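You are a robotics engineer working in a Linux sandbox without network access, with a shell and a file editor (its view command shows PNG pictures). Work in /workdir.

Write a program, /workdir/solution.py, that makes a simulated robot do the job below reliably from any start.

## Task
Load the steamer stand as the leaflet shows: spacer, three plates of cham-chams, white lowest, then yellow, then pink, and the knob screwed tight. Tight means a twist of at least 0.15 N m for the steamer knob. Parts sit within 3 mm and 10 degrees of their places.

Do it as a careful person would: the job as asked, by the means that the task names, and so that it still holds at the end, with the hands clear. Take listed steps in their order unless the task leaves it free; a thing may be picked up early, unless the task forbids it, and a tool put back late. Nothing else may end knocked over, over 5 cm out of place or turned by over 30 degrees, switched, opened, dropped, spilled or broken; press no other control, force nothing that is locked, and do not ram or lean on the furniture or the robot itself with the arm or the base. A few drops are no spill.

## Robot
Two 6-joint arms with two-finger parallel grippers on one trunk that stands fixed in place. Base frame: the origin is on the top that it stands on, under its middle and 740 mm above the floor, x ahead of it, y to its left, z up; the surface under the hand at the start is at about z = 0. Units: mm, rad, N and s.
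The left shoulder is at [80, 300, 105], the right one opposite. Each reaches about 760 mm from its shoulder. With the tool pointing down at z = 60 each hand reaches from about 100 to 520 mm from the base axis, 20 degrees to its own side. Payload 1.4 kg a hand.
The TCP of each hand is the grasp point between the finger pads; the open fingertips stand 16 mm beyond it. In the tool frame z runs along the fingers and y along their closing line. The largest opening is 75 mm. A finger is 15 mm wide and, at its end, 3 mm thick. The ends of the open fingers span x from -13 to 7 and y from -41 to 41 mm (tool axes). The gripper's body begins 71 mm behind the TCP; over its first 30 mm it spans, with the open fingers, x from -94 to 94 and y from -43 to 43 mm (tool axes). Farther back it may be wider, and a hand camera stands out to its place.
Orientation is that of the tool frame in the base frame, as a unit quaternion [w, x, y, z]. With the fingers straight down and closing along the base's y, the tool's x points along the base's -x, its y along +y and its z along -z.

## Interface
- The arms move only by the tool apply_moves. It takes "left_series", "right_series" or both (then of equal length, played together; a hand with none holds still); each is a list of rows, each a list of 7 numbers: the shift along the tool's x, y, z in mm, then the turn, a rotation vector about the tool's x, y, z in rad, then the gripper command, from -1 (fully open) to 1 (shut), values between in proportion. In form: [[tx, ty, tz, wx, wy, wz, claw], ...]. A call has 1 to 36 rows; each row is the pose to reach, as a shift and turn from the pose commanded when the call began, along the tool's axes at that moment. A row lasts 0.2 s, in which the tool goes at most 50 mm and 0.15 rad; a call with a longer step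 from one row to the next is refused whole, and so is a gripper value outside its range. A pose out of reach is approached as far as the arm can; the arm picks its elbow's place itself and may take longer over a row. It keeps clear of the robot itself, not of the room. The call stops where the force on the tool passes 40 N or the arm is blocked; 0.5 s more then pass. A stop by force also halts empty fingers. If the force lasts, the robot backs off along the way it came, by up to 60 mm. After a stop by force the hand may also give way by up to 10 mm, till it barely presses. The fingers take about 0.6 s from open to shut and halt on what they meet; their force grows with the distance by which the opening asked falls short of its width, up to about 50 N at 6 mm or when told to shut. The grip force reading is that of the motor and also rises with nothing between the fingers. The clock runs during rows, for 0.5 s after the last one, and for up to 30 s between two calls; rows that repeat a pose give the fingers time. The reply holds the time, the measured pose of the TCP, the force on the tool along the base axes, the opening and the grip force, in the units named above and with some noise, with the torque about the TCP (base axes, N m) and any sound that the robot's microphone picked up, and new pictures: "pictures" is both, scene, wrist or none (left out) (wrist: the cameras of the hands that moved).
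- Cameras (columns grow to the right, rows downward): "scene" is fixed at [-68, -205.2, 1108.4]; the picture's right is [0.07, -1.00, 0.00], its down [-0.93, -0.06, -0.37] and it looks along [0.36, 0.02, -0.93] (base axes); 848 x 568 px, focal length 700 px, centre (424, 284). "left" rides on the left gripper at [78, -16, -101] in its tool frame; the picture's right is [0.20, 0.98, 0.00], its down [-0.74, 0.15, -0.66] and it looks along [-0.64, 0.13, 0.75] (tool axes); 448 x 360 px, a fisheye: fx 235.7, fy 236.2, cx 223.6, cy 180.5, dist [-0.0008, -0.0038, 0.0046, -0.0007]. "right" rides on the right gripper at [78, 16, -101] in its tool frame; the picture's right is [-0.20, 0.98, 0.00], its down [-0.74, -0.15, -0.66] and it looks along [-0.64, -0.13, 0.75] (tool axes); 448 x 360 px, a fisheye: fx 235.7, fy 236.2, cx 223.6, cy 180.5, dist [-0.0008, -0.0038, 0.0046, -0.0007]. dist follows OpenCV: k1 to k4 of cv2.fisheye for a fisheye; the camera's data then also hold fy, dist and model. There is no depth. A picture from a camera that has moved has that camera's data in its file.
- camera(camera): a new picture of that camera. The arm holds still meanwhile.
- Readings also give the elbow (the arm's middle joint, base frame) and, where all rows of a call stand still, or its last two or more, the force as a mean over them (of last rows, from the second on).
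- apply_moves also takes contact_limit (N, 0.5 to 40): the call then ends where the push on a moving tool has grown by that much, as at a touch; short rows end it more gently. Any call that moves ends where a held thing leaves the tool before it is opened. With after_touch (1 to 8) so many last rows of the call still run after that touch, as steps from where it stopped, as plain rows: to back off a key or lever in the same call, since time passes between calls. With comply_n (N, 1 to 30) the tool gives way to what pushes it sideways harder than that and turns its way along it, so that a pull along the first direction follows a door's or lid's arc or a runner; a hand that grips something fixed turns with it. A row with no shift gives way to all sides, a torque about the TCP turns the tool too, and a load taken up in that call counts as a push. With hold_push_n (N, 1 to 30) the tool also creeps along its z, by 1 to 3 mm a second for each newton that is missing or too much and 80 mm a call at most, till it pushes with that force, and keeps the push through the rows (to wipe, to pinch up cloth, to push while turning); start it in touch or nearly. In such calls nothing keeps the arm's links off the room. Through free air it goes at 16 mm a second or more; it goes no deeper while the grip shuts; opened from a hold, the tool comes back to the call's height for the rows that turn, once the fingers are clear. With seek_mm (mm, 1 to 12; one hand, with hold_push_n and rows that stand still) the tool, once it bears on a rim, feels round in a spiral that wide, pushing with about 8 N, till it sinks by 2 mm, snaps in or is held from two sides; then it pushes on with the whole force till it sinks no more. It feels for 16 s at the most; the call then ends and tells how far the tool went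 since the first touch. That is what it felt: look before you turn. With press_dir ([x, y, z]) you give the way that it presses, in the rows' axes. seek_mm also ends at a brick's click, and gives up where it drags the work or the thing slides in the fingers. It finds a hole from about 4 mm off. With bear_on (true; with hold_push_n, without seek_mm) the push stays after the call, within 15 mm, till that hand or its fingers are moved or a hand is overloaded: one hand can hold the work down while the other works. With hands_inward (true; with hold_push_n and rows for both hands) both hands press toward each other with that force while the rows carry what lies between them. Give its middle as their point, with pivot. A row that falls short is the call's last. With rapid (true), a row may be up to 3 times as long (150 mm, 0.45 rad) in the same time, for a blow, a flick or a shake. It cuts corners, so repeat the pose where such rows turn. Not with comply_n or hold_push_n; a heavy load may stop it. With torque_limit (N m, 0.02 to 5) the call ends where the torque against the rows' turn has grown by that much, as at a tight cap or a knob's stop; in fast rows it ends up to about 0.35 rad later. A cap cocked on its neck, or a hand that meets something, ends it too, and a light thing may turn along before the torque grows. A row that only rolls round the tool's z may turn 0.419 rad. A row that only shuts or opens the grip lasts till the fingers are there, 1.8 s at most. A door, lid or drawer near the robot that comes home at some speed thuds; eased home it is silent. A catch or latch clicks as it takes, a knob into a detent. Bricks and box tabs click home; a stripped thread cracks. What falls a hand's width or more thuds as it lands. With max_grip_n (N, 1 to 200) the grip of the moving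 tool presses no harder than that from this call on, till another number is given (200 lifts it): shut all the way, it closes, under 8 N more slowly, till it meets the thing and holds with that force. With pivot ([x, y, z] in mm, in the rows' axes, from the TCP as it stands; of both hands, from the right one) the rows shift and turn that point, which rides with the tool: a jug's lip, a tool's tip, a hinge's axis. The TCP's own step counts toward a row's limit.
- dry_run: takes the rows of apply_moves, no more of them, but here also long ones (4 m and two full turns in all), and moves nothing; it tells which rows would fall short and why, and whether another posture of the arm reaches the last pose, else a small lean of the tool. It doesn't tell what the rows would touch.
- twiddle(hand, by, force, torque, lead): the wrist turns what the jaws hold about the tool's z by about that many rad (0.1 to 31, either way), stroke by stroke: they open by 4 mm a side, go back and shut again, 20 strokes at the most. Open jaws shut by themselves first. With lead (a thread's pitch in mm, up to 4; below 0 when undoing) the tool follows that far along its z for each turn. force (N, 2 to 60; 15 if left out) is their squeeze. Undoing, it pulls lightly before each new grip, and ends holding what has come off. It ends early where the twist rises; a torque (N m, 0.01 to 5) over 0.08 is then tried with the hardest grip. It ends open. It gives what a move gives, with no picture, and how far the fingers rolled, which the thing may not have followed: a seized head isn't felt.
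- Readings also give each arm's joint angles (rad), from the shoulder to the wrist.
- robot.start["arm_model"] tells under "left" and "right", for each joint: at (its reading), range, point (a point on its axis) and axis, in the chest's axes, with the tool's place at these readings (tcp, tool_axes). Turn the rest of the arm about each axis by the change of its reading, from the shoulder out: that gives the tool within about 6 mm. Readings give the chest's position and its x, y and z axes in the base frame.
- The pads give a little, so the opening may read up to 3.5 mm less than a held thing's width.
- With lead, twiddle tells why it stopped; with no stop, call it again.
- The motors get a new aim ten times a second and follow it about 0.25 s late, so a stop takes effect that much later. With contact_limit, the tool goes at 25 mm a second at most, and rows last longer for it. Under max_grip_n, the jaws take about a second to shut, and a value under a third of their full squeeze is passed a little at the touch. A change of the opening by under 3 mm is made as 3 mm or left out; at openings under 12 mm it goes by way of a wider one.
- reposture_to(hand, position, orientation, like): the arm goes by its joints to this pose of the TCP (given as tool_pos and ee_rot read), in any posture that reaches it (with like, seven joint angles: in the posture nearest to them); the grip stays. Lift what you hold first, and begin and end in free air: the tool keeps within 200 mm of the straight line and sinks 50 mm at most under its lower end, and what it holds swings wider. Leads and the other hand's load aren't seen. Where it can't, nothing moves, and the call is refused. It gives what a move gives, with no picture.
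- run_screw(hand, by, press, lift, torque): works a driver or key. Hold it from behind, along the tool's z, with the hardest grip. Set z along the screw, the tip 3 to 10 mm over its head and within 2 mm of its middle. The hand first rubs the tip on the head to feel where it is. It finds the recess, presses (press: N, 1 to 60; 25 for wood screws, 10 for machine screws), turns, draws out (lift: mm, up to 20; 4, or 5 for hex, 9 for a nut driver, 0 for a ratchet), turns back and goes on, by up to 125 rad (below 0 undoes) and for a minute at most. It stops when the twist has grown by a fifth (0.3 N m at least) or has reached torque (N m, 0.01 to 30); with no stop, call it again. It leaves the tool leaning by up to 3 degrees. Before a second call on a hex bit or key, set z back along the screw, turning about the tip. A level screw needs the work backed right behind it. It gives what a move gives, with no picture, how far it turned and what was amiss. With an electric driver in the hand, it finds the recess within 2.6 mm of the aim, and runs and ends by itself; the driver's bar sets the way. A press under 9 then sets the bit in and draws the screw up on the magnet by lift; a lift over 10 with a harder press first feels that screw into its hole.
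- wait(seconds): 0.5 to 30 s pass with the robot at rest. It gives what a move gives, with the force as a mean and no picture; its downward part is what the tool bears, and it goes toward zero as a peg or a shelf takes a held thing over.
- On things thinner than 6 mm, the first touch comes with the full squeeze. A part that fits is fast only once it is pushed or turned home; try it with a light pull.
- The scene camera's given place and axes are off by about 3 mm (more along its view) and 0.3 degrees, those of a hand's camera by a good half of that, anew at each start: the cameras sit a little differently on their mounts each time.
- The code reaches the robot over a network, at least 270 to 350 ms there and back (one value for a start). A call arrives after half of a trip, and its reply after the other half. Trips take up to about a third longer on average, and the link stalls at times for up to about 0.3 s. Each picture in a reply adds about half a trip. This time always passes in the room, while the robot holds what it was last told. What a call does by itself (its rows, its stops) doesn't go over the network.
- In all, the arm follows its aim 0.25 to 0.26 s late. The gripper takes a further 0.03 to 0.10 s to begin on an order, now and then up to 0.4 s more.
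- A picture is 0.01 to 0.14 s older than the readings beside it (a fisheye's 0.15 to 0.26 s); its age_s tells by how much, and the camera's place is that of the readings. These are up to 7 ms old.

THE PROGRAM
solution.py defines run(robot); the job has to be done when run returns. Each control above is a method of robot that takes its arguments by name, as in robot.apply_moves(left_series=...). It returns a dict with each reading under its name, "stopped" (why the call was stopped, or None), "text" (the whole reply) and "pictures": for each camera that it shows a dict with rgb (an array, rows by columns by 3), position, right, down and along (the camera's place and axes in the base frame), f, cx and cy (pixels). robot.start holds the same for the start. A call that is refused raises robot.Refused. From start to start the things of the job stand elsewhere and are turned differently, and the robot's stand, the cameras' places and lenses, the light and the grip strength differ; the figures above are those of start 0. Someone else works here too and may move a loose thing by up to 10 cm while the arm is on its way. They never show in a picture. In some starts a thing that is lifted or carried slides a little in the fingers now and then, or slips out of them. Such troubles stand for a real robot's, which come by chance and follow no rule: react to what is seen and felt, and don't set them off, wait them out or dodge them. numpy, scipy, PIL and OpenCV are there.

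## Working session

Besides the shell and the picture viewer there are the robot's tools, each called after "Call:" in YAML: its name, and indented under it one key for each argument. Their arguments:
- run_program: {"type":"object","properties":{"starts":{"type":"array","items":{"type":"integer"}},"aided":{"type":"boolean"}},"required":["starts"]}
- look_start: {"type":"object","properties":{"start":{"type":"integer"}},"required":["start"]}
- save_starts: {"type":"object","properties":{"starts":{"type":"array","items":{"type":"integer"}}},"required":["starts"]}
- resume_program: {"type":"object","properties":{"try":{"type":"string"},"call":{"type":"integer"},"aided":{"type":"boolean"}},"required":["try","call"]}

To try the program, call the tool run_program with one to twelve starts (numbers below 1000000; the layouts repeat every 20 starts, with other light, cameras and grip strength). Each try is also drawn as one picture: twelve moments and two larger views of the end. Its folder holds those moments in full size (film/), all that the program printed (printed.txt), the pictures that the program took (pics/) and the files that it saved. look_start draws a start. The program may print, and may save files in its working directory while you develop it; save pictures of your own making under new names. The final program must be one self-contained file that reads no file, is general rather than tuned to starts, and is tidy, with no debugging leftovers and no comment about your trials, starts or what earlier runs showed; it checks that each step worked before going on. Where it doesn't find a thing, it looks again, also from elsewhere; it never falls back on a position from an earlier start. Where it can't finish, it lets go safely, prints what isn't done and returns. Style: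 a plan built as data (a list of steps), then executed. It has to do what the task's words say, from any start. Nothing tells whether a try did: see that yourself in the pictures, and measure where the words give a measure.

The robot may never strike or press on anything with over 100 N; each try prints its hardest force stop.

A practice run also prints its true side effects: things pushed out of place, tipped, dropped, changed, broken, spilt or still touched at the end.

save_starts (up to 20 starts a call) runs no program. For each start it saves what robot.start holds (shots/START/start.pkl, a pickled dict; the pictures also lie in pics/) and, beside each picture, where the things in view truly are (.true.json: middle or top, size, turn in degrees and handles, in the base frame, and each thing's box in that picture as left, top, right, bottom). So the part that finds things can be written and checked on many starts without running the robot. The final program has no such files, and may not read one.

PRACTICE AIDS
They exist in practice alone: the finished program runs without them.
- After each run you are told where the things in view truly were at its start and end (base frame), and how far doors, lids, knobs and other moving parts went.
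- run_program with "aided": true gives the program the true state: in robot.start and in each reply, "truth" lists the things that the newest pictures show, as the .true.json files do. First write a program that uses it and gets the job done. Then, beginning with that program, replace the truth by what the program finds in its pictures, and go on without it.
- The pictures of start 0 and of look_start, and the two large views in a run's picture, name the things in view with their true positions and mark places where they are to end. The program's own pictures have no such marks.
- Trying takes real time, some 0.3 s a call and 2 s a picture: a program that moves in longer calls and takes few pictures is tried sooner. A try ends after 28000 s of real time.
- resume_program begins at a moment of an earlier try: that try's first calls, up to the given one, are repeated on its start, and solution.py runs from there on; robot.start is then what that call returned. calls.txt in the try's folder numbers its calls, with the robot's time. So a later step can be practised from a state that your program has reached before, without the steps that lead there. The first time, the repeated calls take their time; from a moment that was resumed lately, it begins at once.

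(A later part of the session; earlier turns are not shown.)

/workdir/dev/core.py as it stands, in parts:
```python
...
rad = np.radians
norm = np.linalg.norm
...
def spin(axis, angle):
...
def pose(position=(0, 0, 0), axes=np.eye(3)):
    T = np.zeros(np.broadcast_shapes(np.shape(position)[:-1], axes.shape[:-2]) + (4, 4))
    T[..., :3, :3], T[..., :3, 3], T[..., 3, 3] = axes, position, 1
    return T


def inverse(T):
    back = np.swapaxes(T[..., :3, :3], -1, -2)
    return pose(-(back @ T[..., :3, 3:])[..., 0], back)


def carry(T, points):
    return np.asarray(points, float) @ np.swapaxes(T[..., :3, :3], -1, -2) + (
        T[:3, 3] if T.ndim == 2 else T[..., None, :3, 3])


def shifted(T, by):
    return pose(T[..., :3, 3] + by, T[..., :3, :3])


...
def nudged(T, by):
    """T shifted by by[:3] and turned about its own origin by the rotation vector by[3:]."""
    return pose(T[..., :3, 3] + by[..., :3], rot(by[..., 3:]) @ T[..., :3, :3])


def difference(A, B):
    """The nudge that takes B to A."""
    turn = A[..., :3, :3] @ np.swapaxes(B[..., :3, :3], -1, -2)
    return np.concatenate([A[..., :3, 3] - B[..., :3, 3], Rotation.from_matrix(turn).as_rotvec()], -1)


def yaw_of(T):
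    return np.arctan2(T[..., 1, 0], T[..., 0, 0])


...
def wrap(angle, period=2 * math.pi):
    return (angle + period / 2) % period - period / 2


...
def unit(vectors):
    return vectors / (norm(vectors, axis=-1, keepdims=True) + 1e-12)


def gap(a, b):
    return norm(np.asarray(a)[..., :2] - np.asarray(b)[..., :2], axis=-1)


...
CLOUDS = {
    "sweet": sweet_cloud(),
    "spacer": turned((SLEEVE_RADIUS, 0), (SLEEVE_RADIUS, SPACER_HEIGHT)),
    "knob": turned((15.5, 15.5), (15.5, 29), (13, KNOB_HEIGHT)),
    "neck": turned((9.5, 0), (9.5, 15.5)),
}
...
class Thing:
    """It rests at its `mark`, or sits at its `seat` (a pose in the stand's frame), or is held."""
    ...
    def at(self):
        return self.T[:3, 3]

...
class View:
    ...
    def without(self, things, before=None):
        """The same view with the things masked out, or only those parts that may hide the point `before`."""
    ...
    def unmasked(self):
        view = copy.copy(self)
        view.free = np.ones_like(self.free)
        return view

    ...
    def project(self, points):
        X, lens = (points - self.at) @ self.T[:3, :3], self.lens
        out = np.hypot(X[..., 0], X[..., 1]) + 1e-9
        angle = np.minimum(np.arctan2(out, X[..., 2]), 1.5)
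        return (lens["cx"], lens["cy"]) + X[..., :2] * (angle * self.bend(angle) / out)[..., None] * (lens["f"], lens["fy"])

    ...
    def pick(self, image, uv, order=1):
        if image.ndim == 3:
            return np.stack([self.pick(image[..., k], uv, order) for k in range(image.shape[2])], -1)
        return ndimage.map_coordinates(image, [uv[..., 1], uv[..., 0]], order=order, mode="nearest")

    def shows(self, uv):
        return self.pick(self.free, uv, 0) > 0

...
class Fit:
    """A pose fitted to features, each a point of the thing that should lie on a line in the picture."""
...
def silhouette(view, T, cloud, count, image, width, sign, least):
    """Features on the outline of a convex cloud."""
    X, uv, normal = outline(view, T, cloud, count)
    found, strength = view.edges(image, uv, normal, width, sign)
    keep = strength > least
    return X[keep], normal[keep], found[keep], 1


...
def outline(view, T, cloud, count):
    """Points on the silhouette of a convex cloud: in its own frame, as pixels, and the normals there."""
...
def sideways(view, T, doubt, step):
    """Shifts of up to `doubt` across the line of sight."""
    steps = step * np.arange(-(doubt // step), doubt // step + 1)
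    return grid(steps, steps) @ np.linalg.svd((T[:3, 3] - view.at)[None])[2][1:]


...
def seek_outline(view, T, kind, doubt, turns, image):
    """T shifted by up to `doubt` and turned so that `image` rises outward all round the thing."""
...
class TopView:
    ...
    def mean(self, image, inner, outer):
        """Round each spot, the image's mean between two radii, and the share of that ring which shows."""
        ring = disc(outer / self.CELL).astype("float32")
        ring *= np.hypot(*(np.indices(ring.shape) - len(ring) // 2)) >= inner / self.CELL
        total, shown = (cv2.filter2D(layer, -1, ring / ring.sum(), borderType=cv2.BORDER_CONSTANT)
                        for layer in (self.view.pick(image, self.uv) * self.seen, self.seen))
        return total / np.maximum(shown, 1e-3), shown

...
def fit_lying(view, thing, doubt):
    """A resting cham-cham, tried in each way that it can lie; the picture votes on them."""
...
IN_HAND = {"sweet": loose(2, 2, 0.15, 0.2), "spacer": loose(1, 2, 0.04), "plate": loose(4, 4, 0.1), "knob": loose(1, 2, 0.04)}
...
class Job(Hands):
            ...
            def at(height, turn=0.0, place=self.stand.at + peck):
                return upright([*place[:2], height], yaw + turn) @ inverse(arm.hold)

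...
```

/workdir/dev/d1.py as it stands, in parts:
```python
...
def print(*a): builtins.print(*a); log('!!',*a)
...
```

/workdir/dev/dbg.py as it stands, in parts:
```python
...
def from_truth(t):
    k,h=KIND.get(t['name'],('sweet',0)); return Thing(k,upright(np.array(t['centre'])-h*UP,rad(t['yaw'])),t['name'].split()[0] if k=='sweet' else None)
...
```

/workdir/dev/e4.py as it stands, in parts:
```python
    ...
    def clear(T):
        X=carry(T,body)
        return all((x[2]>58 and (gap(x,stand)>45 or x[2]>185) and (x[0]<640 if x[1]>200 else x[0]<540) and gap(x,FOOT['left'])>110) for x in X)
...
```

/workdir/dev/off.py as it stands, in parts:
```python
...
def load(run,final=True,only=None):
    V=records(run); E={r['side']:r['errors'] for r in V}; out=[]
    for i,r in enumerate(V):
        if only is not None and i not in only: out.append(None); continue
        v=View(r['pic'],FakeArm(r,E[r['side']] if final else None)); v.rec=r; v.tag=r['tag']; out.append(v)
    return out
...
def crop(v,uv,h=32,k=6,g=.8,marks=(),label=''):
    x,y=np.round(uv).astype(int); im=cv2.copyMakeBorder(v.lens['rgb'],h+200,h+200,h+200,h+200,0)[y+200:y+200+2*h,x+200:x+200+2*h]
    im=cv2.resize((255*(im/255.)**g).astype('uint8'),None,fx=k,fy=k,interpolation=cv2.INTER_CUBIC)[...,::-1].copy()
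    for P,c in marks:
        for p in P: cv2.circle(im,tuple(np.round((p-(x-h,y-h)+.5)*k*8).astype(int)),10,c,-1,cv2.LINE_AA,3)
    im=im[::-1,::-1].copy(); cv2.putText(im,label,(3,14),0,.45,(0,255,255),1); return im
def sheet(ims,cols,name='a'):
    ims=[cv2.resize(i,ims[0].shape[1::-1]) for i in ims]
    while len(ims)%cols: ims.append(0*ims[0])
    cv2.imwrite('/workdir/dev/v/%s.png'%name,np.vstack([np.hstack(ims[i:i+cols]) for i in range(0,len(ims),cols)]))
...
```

```bash
cd /workdir; cat > dev/t47.py <<'E'
exec(open('/workdir/dev/off.py').read())
import collections,sys
S=pickle.load(open('/workdir/dev/chamset.pkl','rb')); cache={}
def getview(run,i):
    if run not in cache: cache.clear(); cache[run]=load(run)
    return cache[run][i]
def seek2(view,T,kind,doubt,turns,image,scale=.25,inner=.5):
    shifts, tries = sideways(view, T, doubt, norm(view.at - T[:3, 3]) / 130), []
    for turn in turns:
        turned_T = pose(T[:3, 3], spin(2, turn) @ T[:3, :3])
        X, _, normal = outline(view, turned_T, CLOUDS[kind], 28)
        uv = view.project(carry(turned_T, X) + shifts[:, None])
        o,i,ii=(view.pick(image, uv + k * normal) for k in (1.5,-1.5,-4.5))
        score = ((np.tanh(norm(o-i,axis=2)/scale)-inner*np.tanh(norm(i-ii,axis=2)/scale)) * view.shows(uv)).sum(1)
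        tries.append((score.max(), shifted(turned_T, shifts[score.argmax()])))
    return max(tries, key=lambda scored: scored[0])[1]
def make(img,least,seekimg):
    def feat(view,T,width): return {"outline": silhouette(view, T, CLOUDS["sweet"], 48, img(view), width, 0, least)}
    def f(view,guess,stray):
        turns = rad(np.arange(-90, 90, 15) if stray[5] > 0.5 else (-12, 0, 12) if stray[5] > 0.25 else [0])
        T = seek2(view, guess, "sweet", 1.5 * stray[:3].max(), turns, seekimg(view))
        fit = Fit(T, feat, view, (3, 2, 1.5), guess, stray)
        shown = view.shows(outline(view, fit.T, CLOUDS["sweet"], 48)[1]).sum()
        fit.plain = fit.met["outline"] >= 35
        return fit if fit.met["outline"] >= max(14, 0.55 * shown) else None
    return f
def chroma(v,k):
    if not hasattr(v,'ch%s'%k):
        s=np.sqrt(v.soft+4); setattr(v,'ch%s'%k,np.dstack([s.mean(2),k*(s[...,0]-s[...,1]),k*(s[...,1]-s[...,2])]))
    return getattr(v,'ch%s'%k)
VAR={'old':fit_sweet,'rgb':make(lambda v:v.soft,4,lambda v:v.logs),'ch1':make(lambda v:chroma(v,1),.15,lambda v:chroma(v,1)/7),'ch2':make(lambda v:chroma(v,2),.2,lambda v:chroma(v,2)/8)}
if __name__=='__main__':
  R=collections.defaultdict(list); rng=np.random.default_rng(0)
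  for n,(run,i,t,off,others) in enumerate(S):
    tilt=t.get('tilt',0)%180
    if tilt not in(0,47): continue
    v=getview(run,i); x=from_truth(t); chroma(v,1);chroma(v,2); c=v.without([Thing(k,T) for k,T in others],x.at); d=np.r_[rng.normal(0,2.5,2),0,0,0,rng.normal(0,.12)]
    for name in sys.argv[1:]:
        fit_sweet=VAR[name]; y=Thing('sweet',nudged(x.T,d)); y.bed=12.*(x.at[2]>18); f=fit_lying(c,y,7)
        key=(name,'white' if x.colour=='white' else 'col','board' if off<-4 else 'edge' if off<29 else 'table',tilt)
        if not f: R[key].append((np.nan,)*3); continue
        e=norm(np.cross(f.at-x.at,unit(x.at-v.at))); w=y.votes; m=w[0]-w[1:].max() if not tilt else w[1:3].max()-w[[0,3]].max()
        R[key].append((e,abs(np.degrees(wrap(yaw_of(f.T)-yaw_of(x.T),math.pi))),m))
  for k in sorted(R,key=lambda k:k[1:]+k[:1]):
    a=np.array(R[k]); ok=~np.isnan(a[:,0]); b=a[ok]
    print('%-32s n%3d fail%3d  err %.2f >2.5:%2d yaw %.1f >6:%2d  margin %5.1f wrong<-2:%2d <-6:%2d'%(k,len(a),(~ok).sum(),np.median(b[:,0]),(b[:,0]>2.5).sum(),np.median(b[:,1]),(b[:,1]>6).sum(),b[:,2].mean(),(b[:,2]<-2).sum(),(b[:,2]<-6).sum()))
E
(python3 dev/t47.py old rgb > /tmp/a.txt &  python3 dev/t47.py ch1 ch2 > /tmp/b.txt; wait); cat /tmp/a.txt /tmp/b.txt | sort -k2,4 -s
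```

```text
('old', 'col', 'board', 0)       n118 fail  0  err 0.98 >2.5:13 yaw 0.7 >6: 0  margin  -0.3 wrong<-2:17 <-6: 8
('rgb', 'col', 'board', 0)       n118 fail  0  err 1.03 >2.5:15 yaw 0.5 >6: 5  margin   1.2 wrong<-2: 5 <-6: 1
('ch1', 'col', 'board', 0)       n118 fail  0  err 0.99 >2.5:11 yaw 0.6 >6: 0  margin   0.9 wrong<-2:11 <-6: 0
('ch2', 'col', 'board', 0)       n118 fail  0  err 0.97 >2.5:12 yaw 0.7 >6: 0  margin   0.3 wrong<-2:19 <-6: 2
('old', 'col', 'edge', 0)        n 62 fail  0  err 1.09 >2.5: 6 yaw 0.6 >6: 1  margin   1.4 wrong<-2: 0 <-6: 0
('rgb', 'col', 'edge', 0)        n 62 fail  0  err 1.05 >2.5: 6 yaw 0.6 >6: 2  margin  -0.0 wrong<-2: 5 <-6: 4
('ch1', 'col', 'edge', 0)        n 62 fail  0  err 1.09 >2.5: 6 yaw 0.7 >6: 2  margin   0.2 wrong<-2:12 <-6: 1
('ch2', 'col', 'edge', 0)        n 62 fail  1  err 1.06 >2.5: 5 yaw 0.5 >6: 2  margin  -0.4 wrong<-2:23 <-6: 3
('old', 'col', 'edge', 47)       n  8 fail  0  err 1.40 >2.5: 1 yaw 2.2 >6: 2  margin   5.5 wrong<-2: 0 <-6: 0
('rgb', 'col', 'edge', 47)       n  8 fail  1  err 1.50 >2.5: 0 yaw 1.3 >6: 1  margin   6.5 wrong<-2: 0 <-6: 0
('ch1', 'col', 'edge', 47)       n  8 fail  0  err 1.28 >2.5: 0 yaw 2.3 >6: 2  margin  -0.0 wrong<-2: 1 <-6: 1
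('ch2', 'col', 'edge', 47)       n  8 fail  0  err 1.39 >2.5: 0 yaw 3.0 >6: 3  margin   2.6 wrong<-2: 0 <-6: 0
('old', 'col', 'table', 0)       n152 fail  0  err 1.05 >2.5:15 yaw 0.6 >6: 0  margin   1.7 wrong<-2: 1 <-6: 0
('rgb', 'col', 'table', 0)       n152 fail  0  err 1.07 >2.5:18 yaw 0.6 >6: 1  margin   1.6 wrong<-2: 2 <-6: 1
('ch1', 'col', 'table', 0)       n152 fail  0  err 1.03 >2.5:16 yaw 0.5 >6: 1  margin   1.5 wrong<-2: 9 <-6: 0
('ch2', 'col', 'table', 0)       n152 fail  0  err 1.05 >2.5:18 yaw 0.6 >6: 4  margin   0.7 wrong<-2:21 <-6: 4
('old', 'white', 'board', 0)     n 35 fail  0  err 1.44 >2.5: 2 yaw 0.5 >6: 0  margin   0.0 wrong<-2: 2 <-6: 1
('rgb', 'white', 'board', 0)     n 35 fail  0  err 1.45 >2.5: 3 yaw 0.6 >6: 0  margin   0.5 wrong<-2: 2 <-6: 0
('ch1', 'white', 'board', 0)     n 35 fail  0  err 1.43 >2.5: 4 yaw 0.6 >6: 0  margin   0.4 wrong<-2: 1 <-6: 0
('ch2', 'white', 'board', 0)     n 35 fail  0  err 1.51 >2.5: 3 yaw 0.5 >6: 0  margin   0.4 wrong<-2: 3 <-6: 0
('old', 'white', 'edge', 0)      n 39 fail  0  err 1.03 >2.5: 7 yaw 0.5 >6: 0  margin   0.9 wrong<-2: 1 <-6: 1
('rgb', 'white', 'edge', 0)      n 39 fail  0  err 1.05 >2.5: 7 yaw 0.5 >6: 0  margin   0.8 wrong<-2: 1 <-6: 0
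('ch1', 'white', 'edge', 0)      n 39 fail  0  err 1.07 >2.5: 7 yaw 0.6 >6: 1  margin   0.8 wrong<-2: 7 <-6: 0
('ch2', 'white', 'edge', 0)      n 39 fail  0  err 1.06 >2.5: 7 yaw 0.5 >6: 1  margin   0.7 wrong<-2: 7 <-6: 0
('old', 'white', 'edge', 47)     n  8 fail  0  err 0.69 >2.5: 0 yaw 0.5 >6: 1  margin   6.5 wrong<-2: 0 <-6: 0
('rgb', 'white', 'edge', 47)     n  8 fail  0  err 0.73 >2.5: 0 yaw 0.7 >6: 0  margin   5.4 wrong<-2: 0 <-6: 0
('ch1', 'white', 'edge', 47)     n  8 fail  0  err 0.77 >2.5: 0 yaw 0.8 >6: 0  margin   2.8 wrong<-2: 0 <-6: 0
('ch2', 'white', 'edge', 47)     n  8 fail  0  err 0.75 >2.5: 0 yaw 1.1 >6: 0  margin   2.9 wrong<-2: 0 <-6: 0
('old', 'white', 'table', 0)     n 91 fail  0  err 1.22 >2.5:11 yaw 0.5 >6: 0  margin   1.4 wrong<-2: 1 <-6: 0
('rgb', 'white', 'table', 0)     n 91 fail  0  err 1.20 >2.5:11 yaw 0.5 >6: 0  margin   1.5 wrong<-2: 1 <-6: 0
('ch1', 'white', 'table', 0)     n 91 fail  0  err 1.20 >2.5:11 yaw 0.6 >6: 0  margin   0.8 wrong<-2:12 <-6: 0
('ch2', 'white', 'table', 0)     n 91 fail  0  err 1.27 >2.5:12 yaw 0.6 >6: 0  margin   0.6 wrong<-2:14 <-6: 2
```

```bash
cd /workdir; python3 - <<'E'
s=open('dev/t47.py').read()
s=s.replace("if __name__","""def sil2(view,T,image,width,least,far):
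    X,uv,normal=outline(view,T,CLOUDS['sweet'],48)
    steps=np.arange(-width-.5,width+.6,.5); prof=view.pick(image,uv[:,None]+normal[:,None]*steps[:,None])
    d=unit(view.pick(image,uv+normal*(width+far))-view.pick(image,uv-normal*(width+far)))
    slope=((prof[:,2:]-prof[:,:-2])*d[:,None]).sum(2)
    best,row=slope[:,1:-1].argmax(1)+1,np.arange(len(uv)); a,b,c=(slope[row,best+k] for k in(-1,0,1))
    found = uv + normal * (steps[best + 1] + 0.25 * np.clip((a - c) / np.minimum(a - 2 * b + c, -1e-9), -2, 2))[:, None]
    keep=b*((b>=a)&(b>=c)&view.shows(found))>least
    return X[keep],normal[keep],found[keep],1
def make2(img,least,far):
    def feat(view,T,width): return {"outline": sil2(view,T,img(view),width,least,far)}
    def f(view,guess,stray):
        turns = rad(np.arange(-90, 90, 15) if stray[5] > 0.5 else (-12, 0, 12) if stray[5] > 0.25 else [0])
        T = seek2(view, guess, "sweet", 1.5 * stray[:3].max(), turns, view.logs)
        fit = Fit(T, feat, view, (3, 2, 1.5), guess, stray)
        shown = view.shows(outline(view, fit.T, CLOUDS["sweet"], 48)[1]).sum()
        fit.plain = fit.met["outline"] >= 35
        return fit if fit.met["outline"] >= max(14, 0.55 * shown) else None
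    return f
VAR|={'m0':make2(lambda v:v.soft,4,0),'m1':make2(lambda v:v.soft,4,1),'mr':make2(lambda v:v.soft*(1.4,.7,.7),4,.5),'rr':make(lambda v:v.soft*(1.4,.7,.7),4,lambda v:v.logs)}
if __name__""")
open('dev/t47.py','w').write(s)
E
(python3 dev/t47.py m0 m1 > /tmp/a.txt &  python3 dev/t47.py mr rr > /tmp/b.txt; wait); cat /tmp/a.txt /tmp/b.txt | sort -k2,4 -s | cut -c1-130
```

```text
('m0', 'col', 'board', 0)        n118 fail  2  err 1.00 >2.5:13 yaw 0.5 >6: 3  margin   1.1 wrong<-2: 5 <-6: 1
('m1', 'col', 'board', 0)        n118 fail  2  err 0.97 >2.5:12 yaw 0.5 >6: 3  margin   1.1 wrong<-2: 4 <-6: 1
('mr', 'col', 'board', 0)        n118 fail  1  err 0.98 >2.5:14 yaw 0.5 >6: 4  margin   0.7 wrong<-2: 7 <-6: 1
('rr', 'col', 'board', 0)        n118 fail  1  err 1.01 >2.5:14 yaw 0.5 >6: 2  margin   0.5 wrong<-2: 9 <-6: 3
('m0', 'col', 'edge', 0)         n 62 fail  0  err 1.05 >2.5: 6 yaw 0.6 >6: 2  margin   0.4 wrong<-2: 4 <-6: 3
('m1', 'col', 'edge', 0)         n 62 fail  0  err 1.06 >2.5: 6 yaw 0.6 >6: 2  margin   0.7 wrong<-2: 2 <-6: 2
('mr', 'col', 'edge', 0)         n 62 fail  0  err 1.08 >2.5: 6 yaw 0.6 >6: 1  margin   0.5 wrong<-2: 3 <-6: 2
('rr', 'col', 'edge', 0)         n 62 fail  0  err 1.07 >2.5: 7 yaw 0.6 >6: 2  margin   0.8 wrong<-2: 3 <-6: 2
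('m0', 'col', 'edge', 47)        n  8 fail  1  err 1.50 >2.5: 0 yaw 1.2 >6: 1  margin   6.4 wrong<-2: 0 <-6: 0
('m1', 'col', 'edge', 47)        n  8 fail  0  err 1.57 >2.5: 0 yaw 1.4 >6: 2  margin   5.5 wrong<-2: 0 <-6: 0
('mr', 'col', 'edge', 47)        n  8 fail  1  err 1.50 >2.5: 0 yaw 1.2 >6: 1  margin   6.3 wrong<-2: 0 <-6: 0
('rr', 'col', 'edge', 47)        n  8 fail  1  err 1.50 >2.5: 0 yaw 1.2 >6: 1  margin   6.3 wrong<-2: 0 <-6: 0
('m0', 'col', 'table', 0)        n152 fail  0  err 1.07 >2.5:17 yaw 0.6 >6: 0  margin   1.4 wrong<-2: 5 <-6: 3
('m1', 'col', 'table', 0)        n152 fail  0  err 1.07 >2.5:17 yaw 0.6 >6: 1  margin   1.6 wrong<-2: 1 <-6: 0
('mr', 'col', 'table', 0)        n152 fail  0  err 1.07 >2.5:16 yaw 0.6 >6: 1  margin   1.7 wrong<-2: 1 <-6: 0
('rr', 'col', 'table', 0)        n152 fail  0  err 1.08 >2.5:16 yaw 0.6 >6: 1  margin   1.7 wrong<-2: 1 <-6: 0
('m0', 'white', 'board', 0)      n 35 fail  0  err 1.45 >2.5: 3 yaw 0.6 >6: 0  margin   0.6 wrong<-2: 0 <-6: 0
('m1', 'white', 'board', 0)      n 35 fail  0  err 1.45 >2.5: 3 yaw 0.6 >6: 0  margin   0.7 wrong<-2: 0 <-6: 0
('mr', 'white', 'board', 0)      n 35 fail  0  err 1.45 >2.5: 3 yaw 0.6 >6: 0  margin   0.5 wrong<-2: 0 <-6: 0
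('rr', 'white', 'board', 0)      n 35 fail  0  err 1.45 >2.5: 2 yaw 0.6 >6: 0  margin   0.5 wrong<-2: 0 <-6: 0
('m0', 'white', 'edge', 0)       n 39 fail  0  err 1.05 >2.5: 7 yaw 0.6 >6: 0  margin   0.9 wrong<-2: 1 <-6: 1
('m1', 'white', 'edge', 0)       n 39 fail  0  err 1.05 >2.5: 7 yaw 0.6 >6: 0  margin   0.9 wrong<-2: 2 <-6: 0
('mr', 'white', 'edge', 0)       n 39 fail  0  err 1.04 >2.5: 7 yaw 0.5 >6: 0  margin   0.9 wrong<-2: 1 <-6: 0
('rr', 'white', 'edge', 0)       n 39 fail  0  err 1.04 >2.5: 7 yaw 0.5 >6: 0  margin   0.9 wrong<-2: 1 <-6: 0
('m0', 'white', 'edge', 47)      n  8 fail  0  err 0.73 >2.5: 0 yaw 0.8 >6: 0  margin   5.3 wrong<-2: 0 <-6: 0
('m1', 'white', 'edge', 47)      n  8 fail  0  err 0.72 >2.5: 0 yaw 0.7 >6: 0  margin   5.0 wrong<-2: 0 <-6: 0
('mr', 'white', 'edge', 47)      n  8 fail  0  err 0.73 >2.5: 0 yaw 0.6 >6: 0  margin   5.4 wrong<-2: 0 <-6: 0
('rr', 'white', 'edge', 47)      n  8 fail  0  err 0.74 >2.5: 0 yaw 0.6 >6: 0  margin   5.5 wrong<-2: 0 <-6: 0
('m0', 'white', 'table', 0)      n 91 fail  0  err 1.20 >2.5:11 yaw 0.5 >6: 1  margin   1.5 wrong<-2: 1 <-6: 0
('m1', 'white', 'table', 0)      n 91 fail  0  err 1.20 >2.5:11 yaw 0.5 >6: 1  margin   1.5 wrong<-2: 1 <-6: 0
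('mr', 'white', 'table', 0)      n 91 fail  0  err 1.21 >2.5:11 yaw 0.5 >6: 1  margin   1.4 wrong<-2: 1 <-6: 0
('rr', 'white', 'table', 0)      n 91 fail  0  err 1.21 >2.5:11 yaw 0.5 >6: 0  margin   1.4 wrong<-2: 1 <-6: 0
```

```bash
cd /workdir; cat > dev/t48.py <<'E'
exec(open('/workdir/dev/t47.py').read().split('if __name__')[0])
rng=np.random.default_rng(0); ims=[]
for n,(run,i,t,off,others) in enumerate(S):
    tilt=t.get('tilt',0)%180
    if tilt not in(0,47): continue
    v=getview(run,i); x=from_truth(t); c=v.without([Thing(k,T) for k,T in others],x.at); d=np.r_[rng.normal(0,2.5,2),0,0,0,rng.normal(0,.12)]
    fit_sweet=VAR['m1']; y=Thing('sweet',nudged(x.T,d)); y.bed=12.*(x.at[2]>18); f=fit_lying(c,y,7)
    w=y.votes; m=w[0]-w[1:].max() if not tilt else w[1:3].max()-w[[0,3]].max()
    if not f or m<-2.5 or abs(np.degrees(wrap(yaw_of(f.T)-yaw_of(x.T),math.pi)))>6:
        ims.append(crop(v,v.project(x.at),26,5,.8,[(outline(v,x.T,CLOUDS['sweet'],24)[1],(0,0,255))]+([(outline(v,f.T,CLOUDS['sweet'],24)[1],(0,255,0))] if f else []),'%s %d t%d m%.0f s%.0f'%(run[-2:],i,tilt,m,f.score if f else 0)))
sheet(ims[:28],7)
E
python3 dev/t48.py
```

```text
(no output)
```

View /workdir/dev/v/a.png

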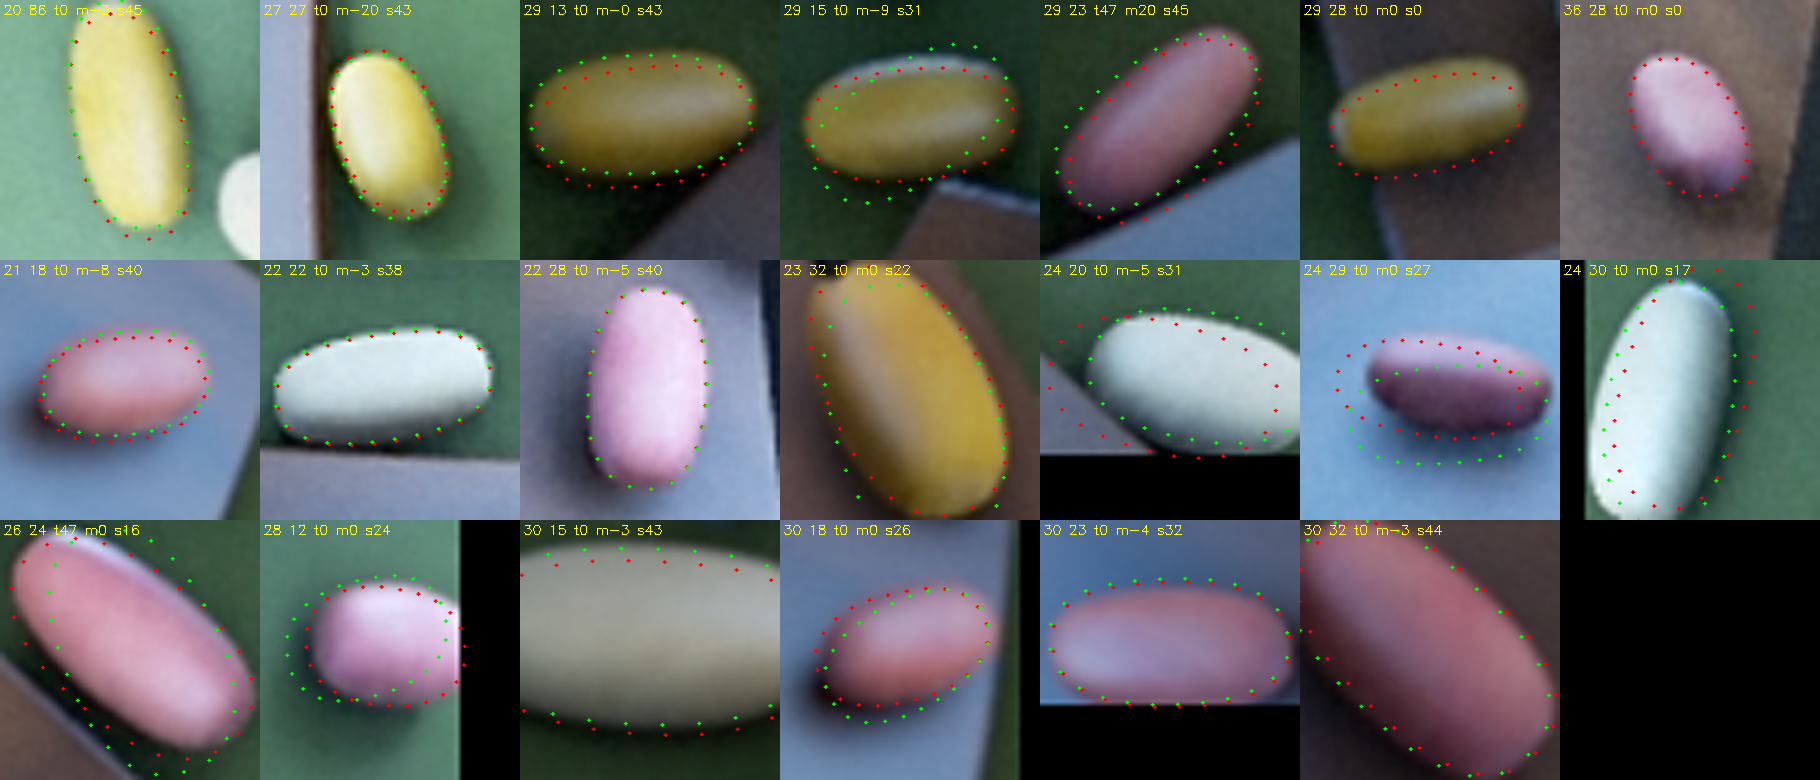

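```bash
cd /workdir; python3 - <<'E'
s=open('dev/t47.py').read()
s=s.replace("if __name__","""def make3(images,far=1):
    def feat(view,T,width): return {"outline": sil2(view,T,view.soft,width,4,far)}
    def f(view,guess,stray):
        turns = rad(np.arange(-90, 90, 15) if stray[5] > 0.5 else (-12, 0, 12) if stray[5] > 0.25 else [0])
        fits=[Fit(seek_outline(view, guess, "sweet", 1.5 * stray[:3].max(), turns, view.logs@w), feat, view, (3, 2, 1.5), guess, stray) for w in images]
        fit=max(fits,key=lambda f:f.score)
        shown = view.shows(outline(view, fit.T, CLOUDS["sweet"], 48)[1]).sum()
        fit.plain = fit.met["outline"] >= 35
        return fit if fit.met["outline"] >= max(14, 0.55 * shown) else None
    return f
VAR|={'two':make3([(-1,0,0),(-3,1,2)]),'mix':make3([(-2.3,.7,1)]),'red':make3([(-1,0,0)])}
if __name__""")
open('dev/t47.py','w').write(s)
E
(python3 dev/t47.py two > /tmp/a.txt &  python3 dev/t47.py mix red > /tmp/b.txt; wait); cat /tmp/a.txt /tmp/b.txt | sort -k2,4 -s | cut -c1-130
cat > dev/t49.py <<'E'
exec(open('/workdir/dev/t47.py').read().split('if __name__')[0])
F=VAR[sys.argv[1]]; V=load('022_start25',False); ims=[]
for i,v in enumerate(V):
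    h=v.rec['held']
    if h and h[0]=='sweet' and v.tag.startswith('inspect'):
        T=v.tool@h[2]; c=v.unmasked().without([Thing(k,X) for k,_,X,_ in v.rec['things'] if k=='stand' and gap(X[:3,3],v.at)<gap(T[:3,3],v.at)])
        f=F(c,T,IN_HAND['sweet'])
        d=f and (difference(inverse(v.tool)@f.T,h[2])*[1,1,1,57,57,57]).round(1); print(i,d,f and f.met,f and np.sqrt(np.diag(f.spread))*[1,1,1,57,57,57])
        ims.append(crop(v,v.project(T[:3,3]),42,3,.6,[(outline(v,T,CLOUDS['sweet'],24)[1],(0,0,255))]+([(outline(v,f.T,CLOUDS['sweet'],24)[1],(0,255,0))] if f else []),str(i)))
sheet(ims,7)
E
python3 dev/t49.py two
```

```text
('two', 'col', 'board', 0)       n118 fail  0  err 0.97 >2.5:12 yaw 0.5 >6: 1  margin   1.1 wrong<-2: 4 <-6: 1
('mix', 'col', 'board', 0)       n118 fail  0  err 0.97 >2.5:12 yaw 0.5 >6: 1  margin   1.1 wrong<-2: 5 <-6: 1
('red', 'col', 'board', 0)       n118 fail  0  err 0.97 >2.5:12 yaw 0.5 >6: 1  margin   1.0 wrong<-2: 4 <-6: 1
('two', 'col', 'edge', 0)        n 62 fail  0  err 1.06 >2.5: 6 yaw 0.6 >6: 1  margin   1.3 wrong<-2: 1 <-6: 0
('mix', 'col', 'edge', 0)        n 62 fail  0  err 1.06 >2.5: 5 yaw 0.6 >6: 1  margin   1.1 wrong<-2: 2 <-6: 1
('red', 'col', 'edge', 0)        n 62 fail  0  err 1.06 >2.5: 6 yaw 0.6 >6: 1  margin   1.3 wrong<-2: 1 <-6: 0
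('two', 'col', 'edge', 47)       n  8 fail  0  err 1.62 >2.5: 1 yaw 1.5 >6: 2  margin   6.0 wrong<-2: 0 <-6: 0
('mix', 'col', 'edge', 47)       n  8 fail  0  err 1.43 >2.5: 1 yaw 1.1 >6: 2  margin   4.8 wrong<-2: 0 <-6: 0
('red', 'col', 'edge', 47)       n  8 fail  0  err 1.60 >2.5: 1 yaw 1.2 >6: 2  margin   6.1 wrong<-2: 0 <-6: 0
('two', 'col', 'table', 0)       n152 fail  0  err 1.08 >2.5:17 yaw 0.6 >6: 0  margin   1.6 wrong<-2: 1 <-6: 0
('mix', 'col', 'table', 0)       n152 fail  0  err 1.07 >2.5:17 yaw 0.6 >6: 0  margin   1.6 wrong<-2: 1 <-6: 0
('red', 'col', 'table', 0)       n152 fail  0  err 1.08 >2.5:16 yaw 0.6 >6: 0  margin   1.6 wrong<-2: 1 <-6: 0
('two', 'white', 'board', 0)     n 35 fail  0  err 1.45 >2.5: 3 yaw 0.6 >6: 0  margin   0.5 wrong<-2: 0 <-6: 0
('mix', 'white', 'board', 0)     n 35 fail  0  err 1.45 >2.5: 3 yaw 0.6 >6: 0  margin   0.6 wrong<-2: 0 <-6: 0
('red', 'white', 'board', 0)     n 35 fail  0  err 1.47 >2.5: 3 yaw 0.6 >6: 1  margin   0.5 wrong<-2: 0 <-6: 0
('two', 'white', 'edge', 0)      n 39 fail  0  err 1.04 >2.5: 7 yaw 0.4 >6: 0  margin   1.0 wrong<-2: 1 <-6: 1
('mix', 'white', 'edge', 0)      n 39 fail  0  err 1.04 >2.5: 7 yaw 0.6 >6: 0  margin   0.7 wrong<-2: 2 <-6: 1
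('red', 'white', 'edge', 0)      n 39 fail  0  err 1.04 >2.5: 7 yaw 0.5 >6: 0  margin   0.9 wrong<-2: 2 <-6: 1
('two', 'white', 'edge', 47)     n  8 fail  0  err 0.69 >2.5: 0 yaw 0.7 >6: 0  margin   4.8 wrong<-2: 0 <-6: 0
('mix', 'white', 'edge', 47)     n  8 fail  0  err 0.69 >2.5: 0 yaw 0.6 >6: 1  margin   5.5 wrong<-2: 0 <-6: 0
('red', 'white', 'edge', 47)     n  8 fail  0  err 0.69 >2.5: 0 yaw 0.6 >6: 1  margin   5.6 wrong<-2: 0 <-6: 0
('two', 'white', 'table', 0)     n 91 fail  0  err 1.20 >2.5:11 yaw 0.5 >6: 0  margin   1.5 wrong<-2: 1 <-6: 0
('mix', 'white', 'table', 0)     n 91 fail  0  err 1.20 >2.5:11 yaw 0.5 >6: 0  margin   1.4 wrong<-2: 1 <-6: 0
('red', 'white', 'table', 0)     n 91 fail  0  err 1.20 >2.5:11 yaw 0.5 >6: 0  margin   1.5 wrong<-2: 1 <-6: 0
34 [ 0.4  0.5  0.4  1.6 -0.4 -0.3] {'outline': 44} [0.59 0.65 1.09 2.64 2.69 0.4 ]
37 [-0.   0.6  0.4  1.6 -2.6 -1.6] {'outline': 45} [0.74 0.48 1.11 3.15 2.25 0.4 ]
40 [ 0.1  0.6 -0.8  2.1 -3.8  0.2] {'outline': 42} [0.17 0.7  1.19 1.51 4.58 0.4 ]
49 [ 0.9  0.6  0.5  3.  -2.9  1.2] {'outline': 37} [0.36 0.76 1.22 1.5  4.39 0.61]
53 [-0.1  0.4 -1.2  0.8 -1.1 -0.5] {'outline': 40} [1.04 0.31 0.88 3.17 0.73 0.56]
56 [-1.7  0.7  0.3 -2.4 -0.6 -0.7] {'outline': 30} [0.22 0.95 1.36 6.06 6.   0.98]
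59 [ 0.3  0.2  0.1  0.8 -0.3  0.7] {'outline': 43} [0.51 0.93 0.33 2.65 1.34 4.69]
63 [-0.2 -0.8 -0.4  0.7  1.8  5.5] {'outline': 36} [1.34 0.23 0.42 2.71 0.72 1.13]
74 [-0.4  0.3  0.1  1.2 -1.8 -0.6] {'outline': 29} [1.1  0.22 0.94 4.09 1.06 0.78]
78 [-0.2 -0.   0.1 -1.5 -1.2  1.3] {'outline': 42} [0.24 1.15 0.79 0.63 3.13 0.59]
82 [-0.1  0.2  0.6 -0.4 13.4  0.2] {'outline': 33} [0.97 0.65 0.8  2.71 1.52 1.49]
87 [-0.4  0.6  0.1  2.1 -2.1 -1.9] {'outline': 41} [0.17 1.2  0.77 0.71 3.58 0.52]
90 [ 0.2  0.1  0.7 -1.  -2.3 -0.6] {'outline': 41} [0.21 0.75 1.27 1.31 4.02 0.44]
95 [-2.5  0.7 -1.4 -1.8 -0.3 -0.1] {'outline': 40} [1.07 0.14 0.91 3.52 0.86 0.51]
104 [-0.5  0.3  0.5  1.1 -2.  -0.6] {'outline': 41} [1.17 0.14 0.77 3.85 0.75 0.53]
107 [ 0.4  0.3 -0.2 -3.2 -6.3 -1.3] {'outline': 40} [0.18 0.41 1.29 3.43 4.03 0.87]
110 [-1.1 -0.2 -0.2 -1.8 -0.6  1.9] {'outline': 36} [0.29 1.27 0.6  0.64 3.23 0.71]
113 [-0.5  0.   1.2 -3.  -3.  -0.3] {'outline': 46} [0.07 0.76 1.18 1.71 3.92 0.43]
119 [-0.2  0.4  0.3  3.  -1.7 -1.7] {'outline': 41} [0.14 1.16 0.76 1.04 3.24 0.57]
122 [-0.   0.3  0.2  5.  -1.3 -3.5] {'outline': 44} [0.95 0.69 0.81 2.61 2.78 0.6 ]
126 [ 0.5 -0.1 -0.5 -1.2 -0.4  2.2] {'outline': 38} [1.17 0.16 0.76 3.37 0.72 0.64]
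```

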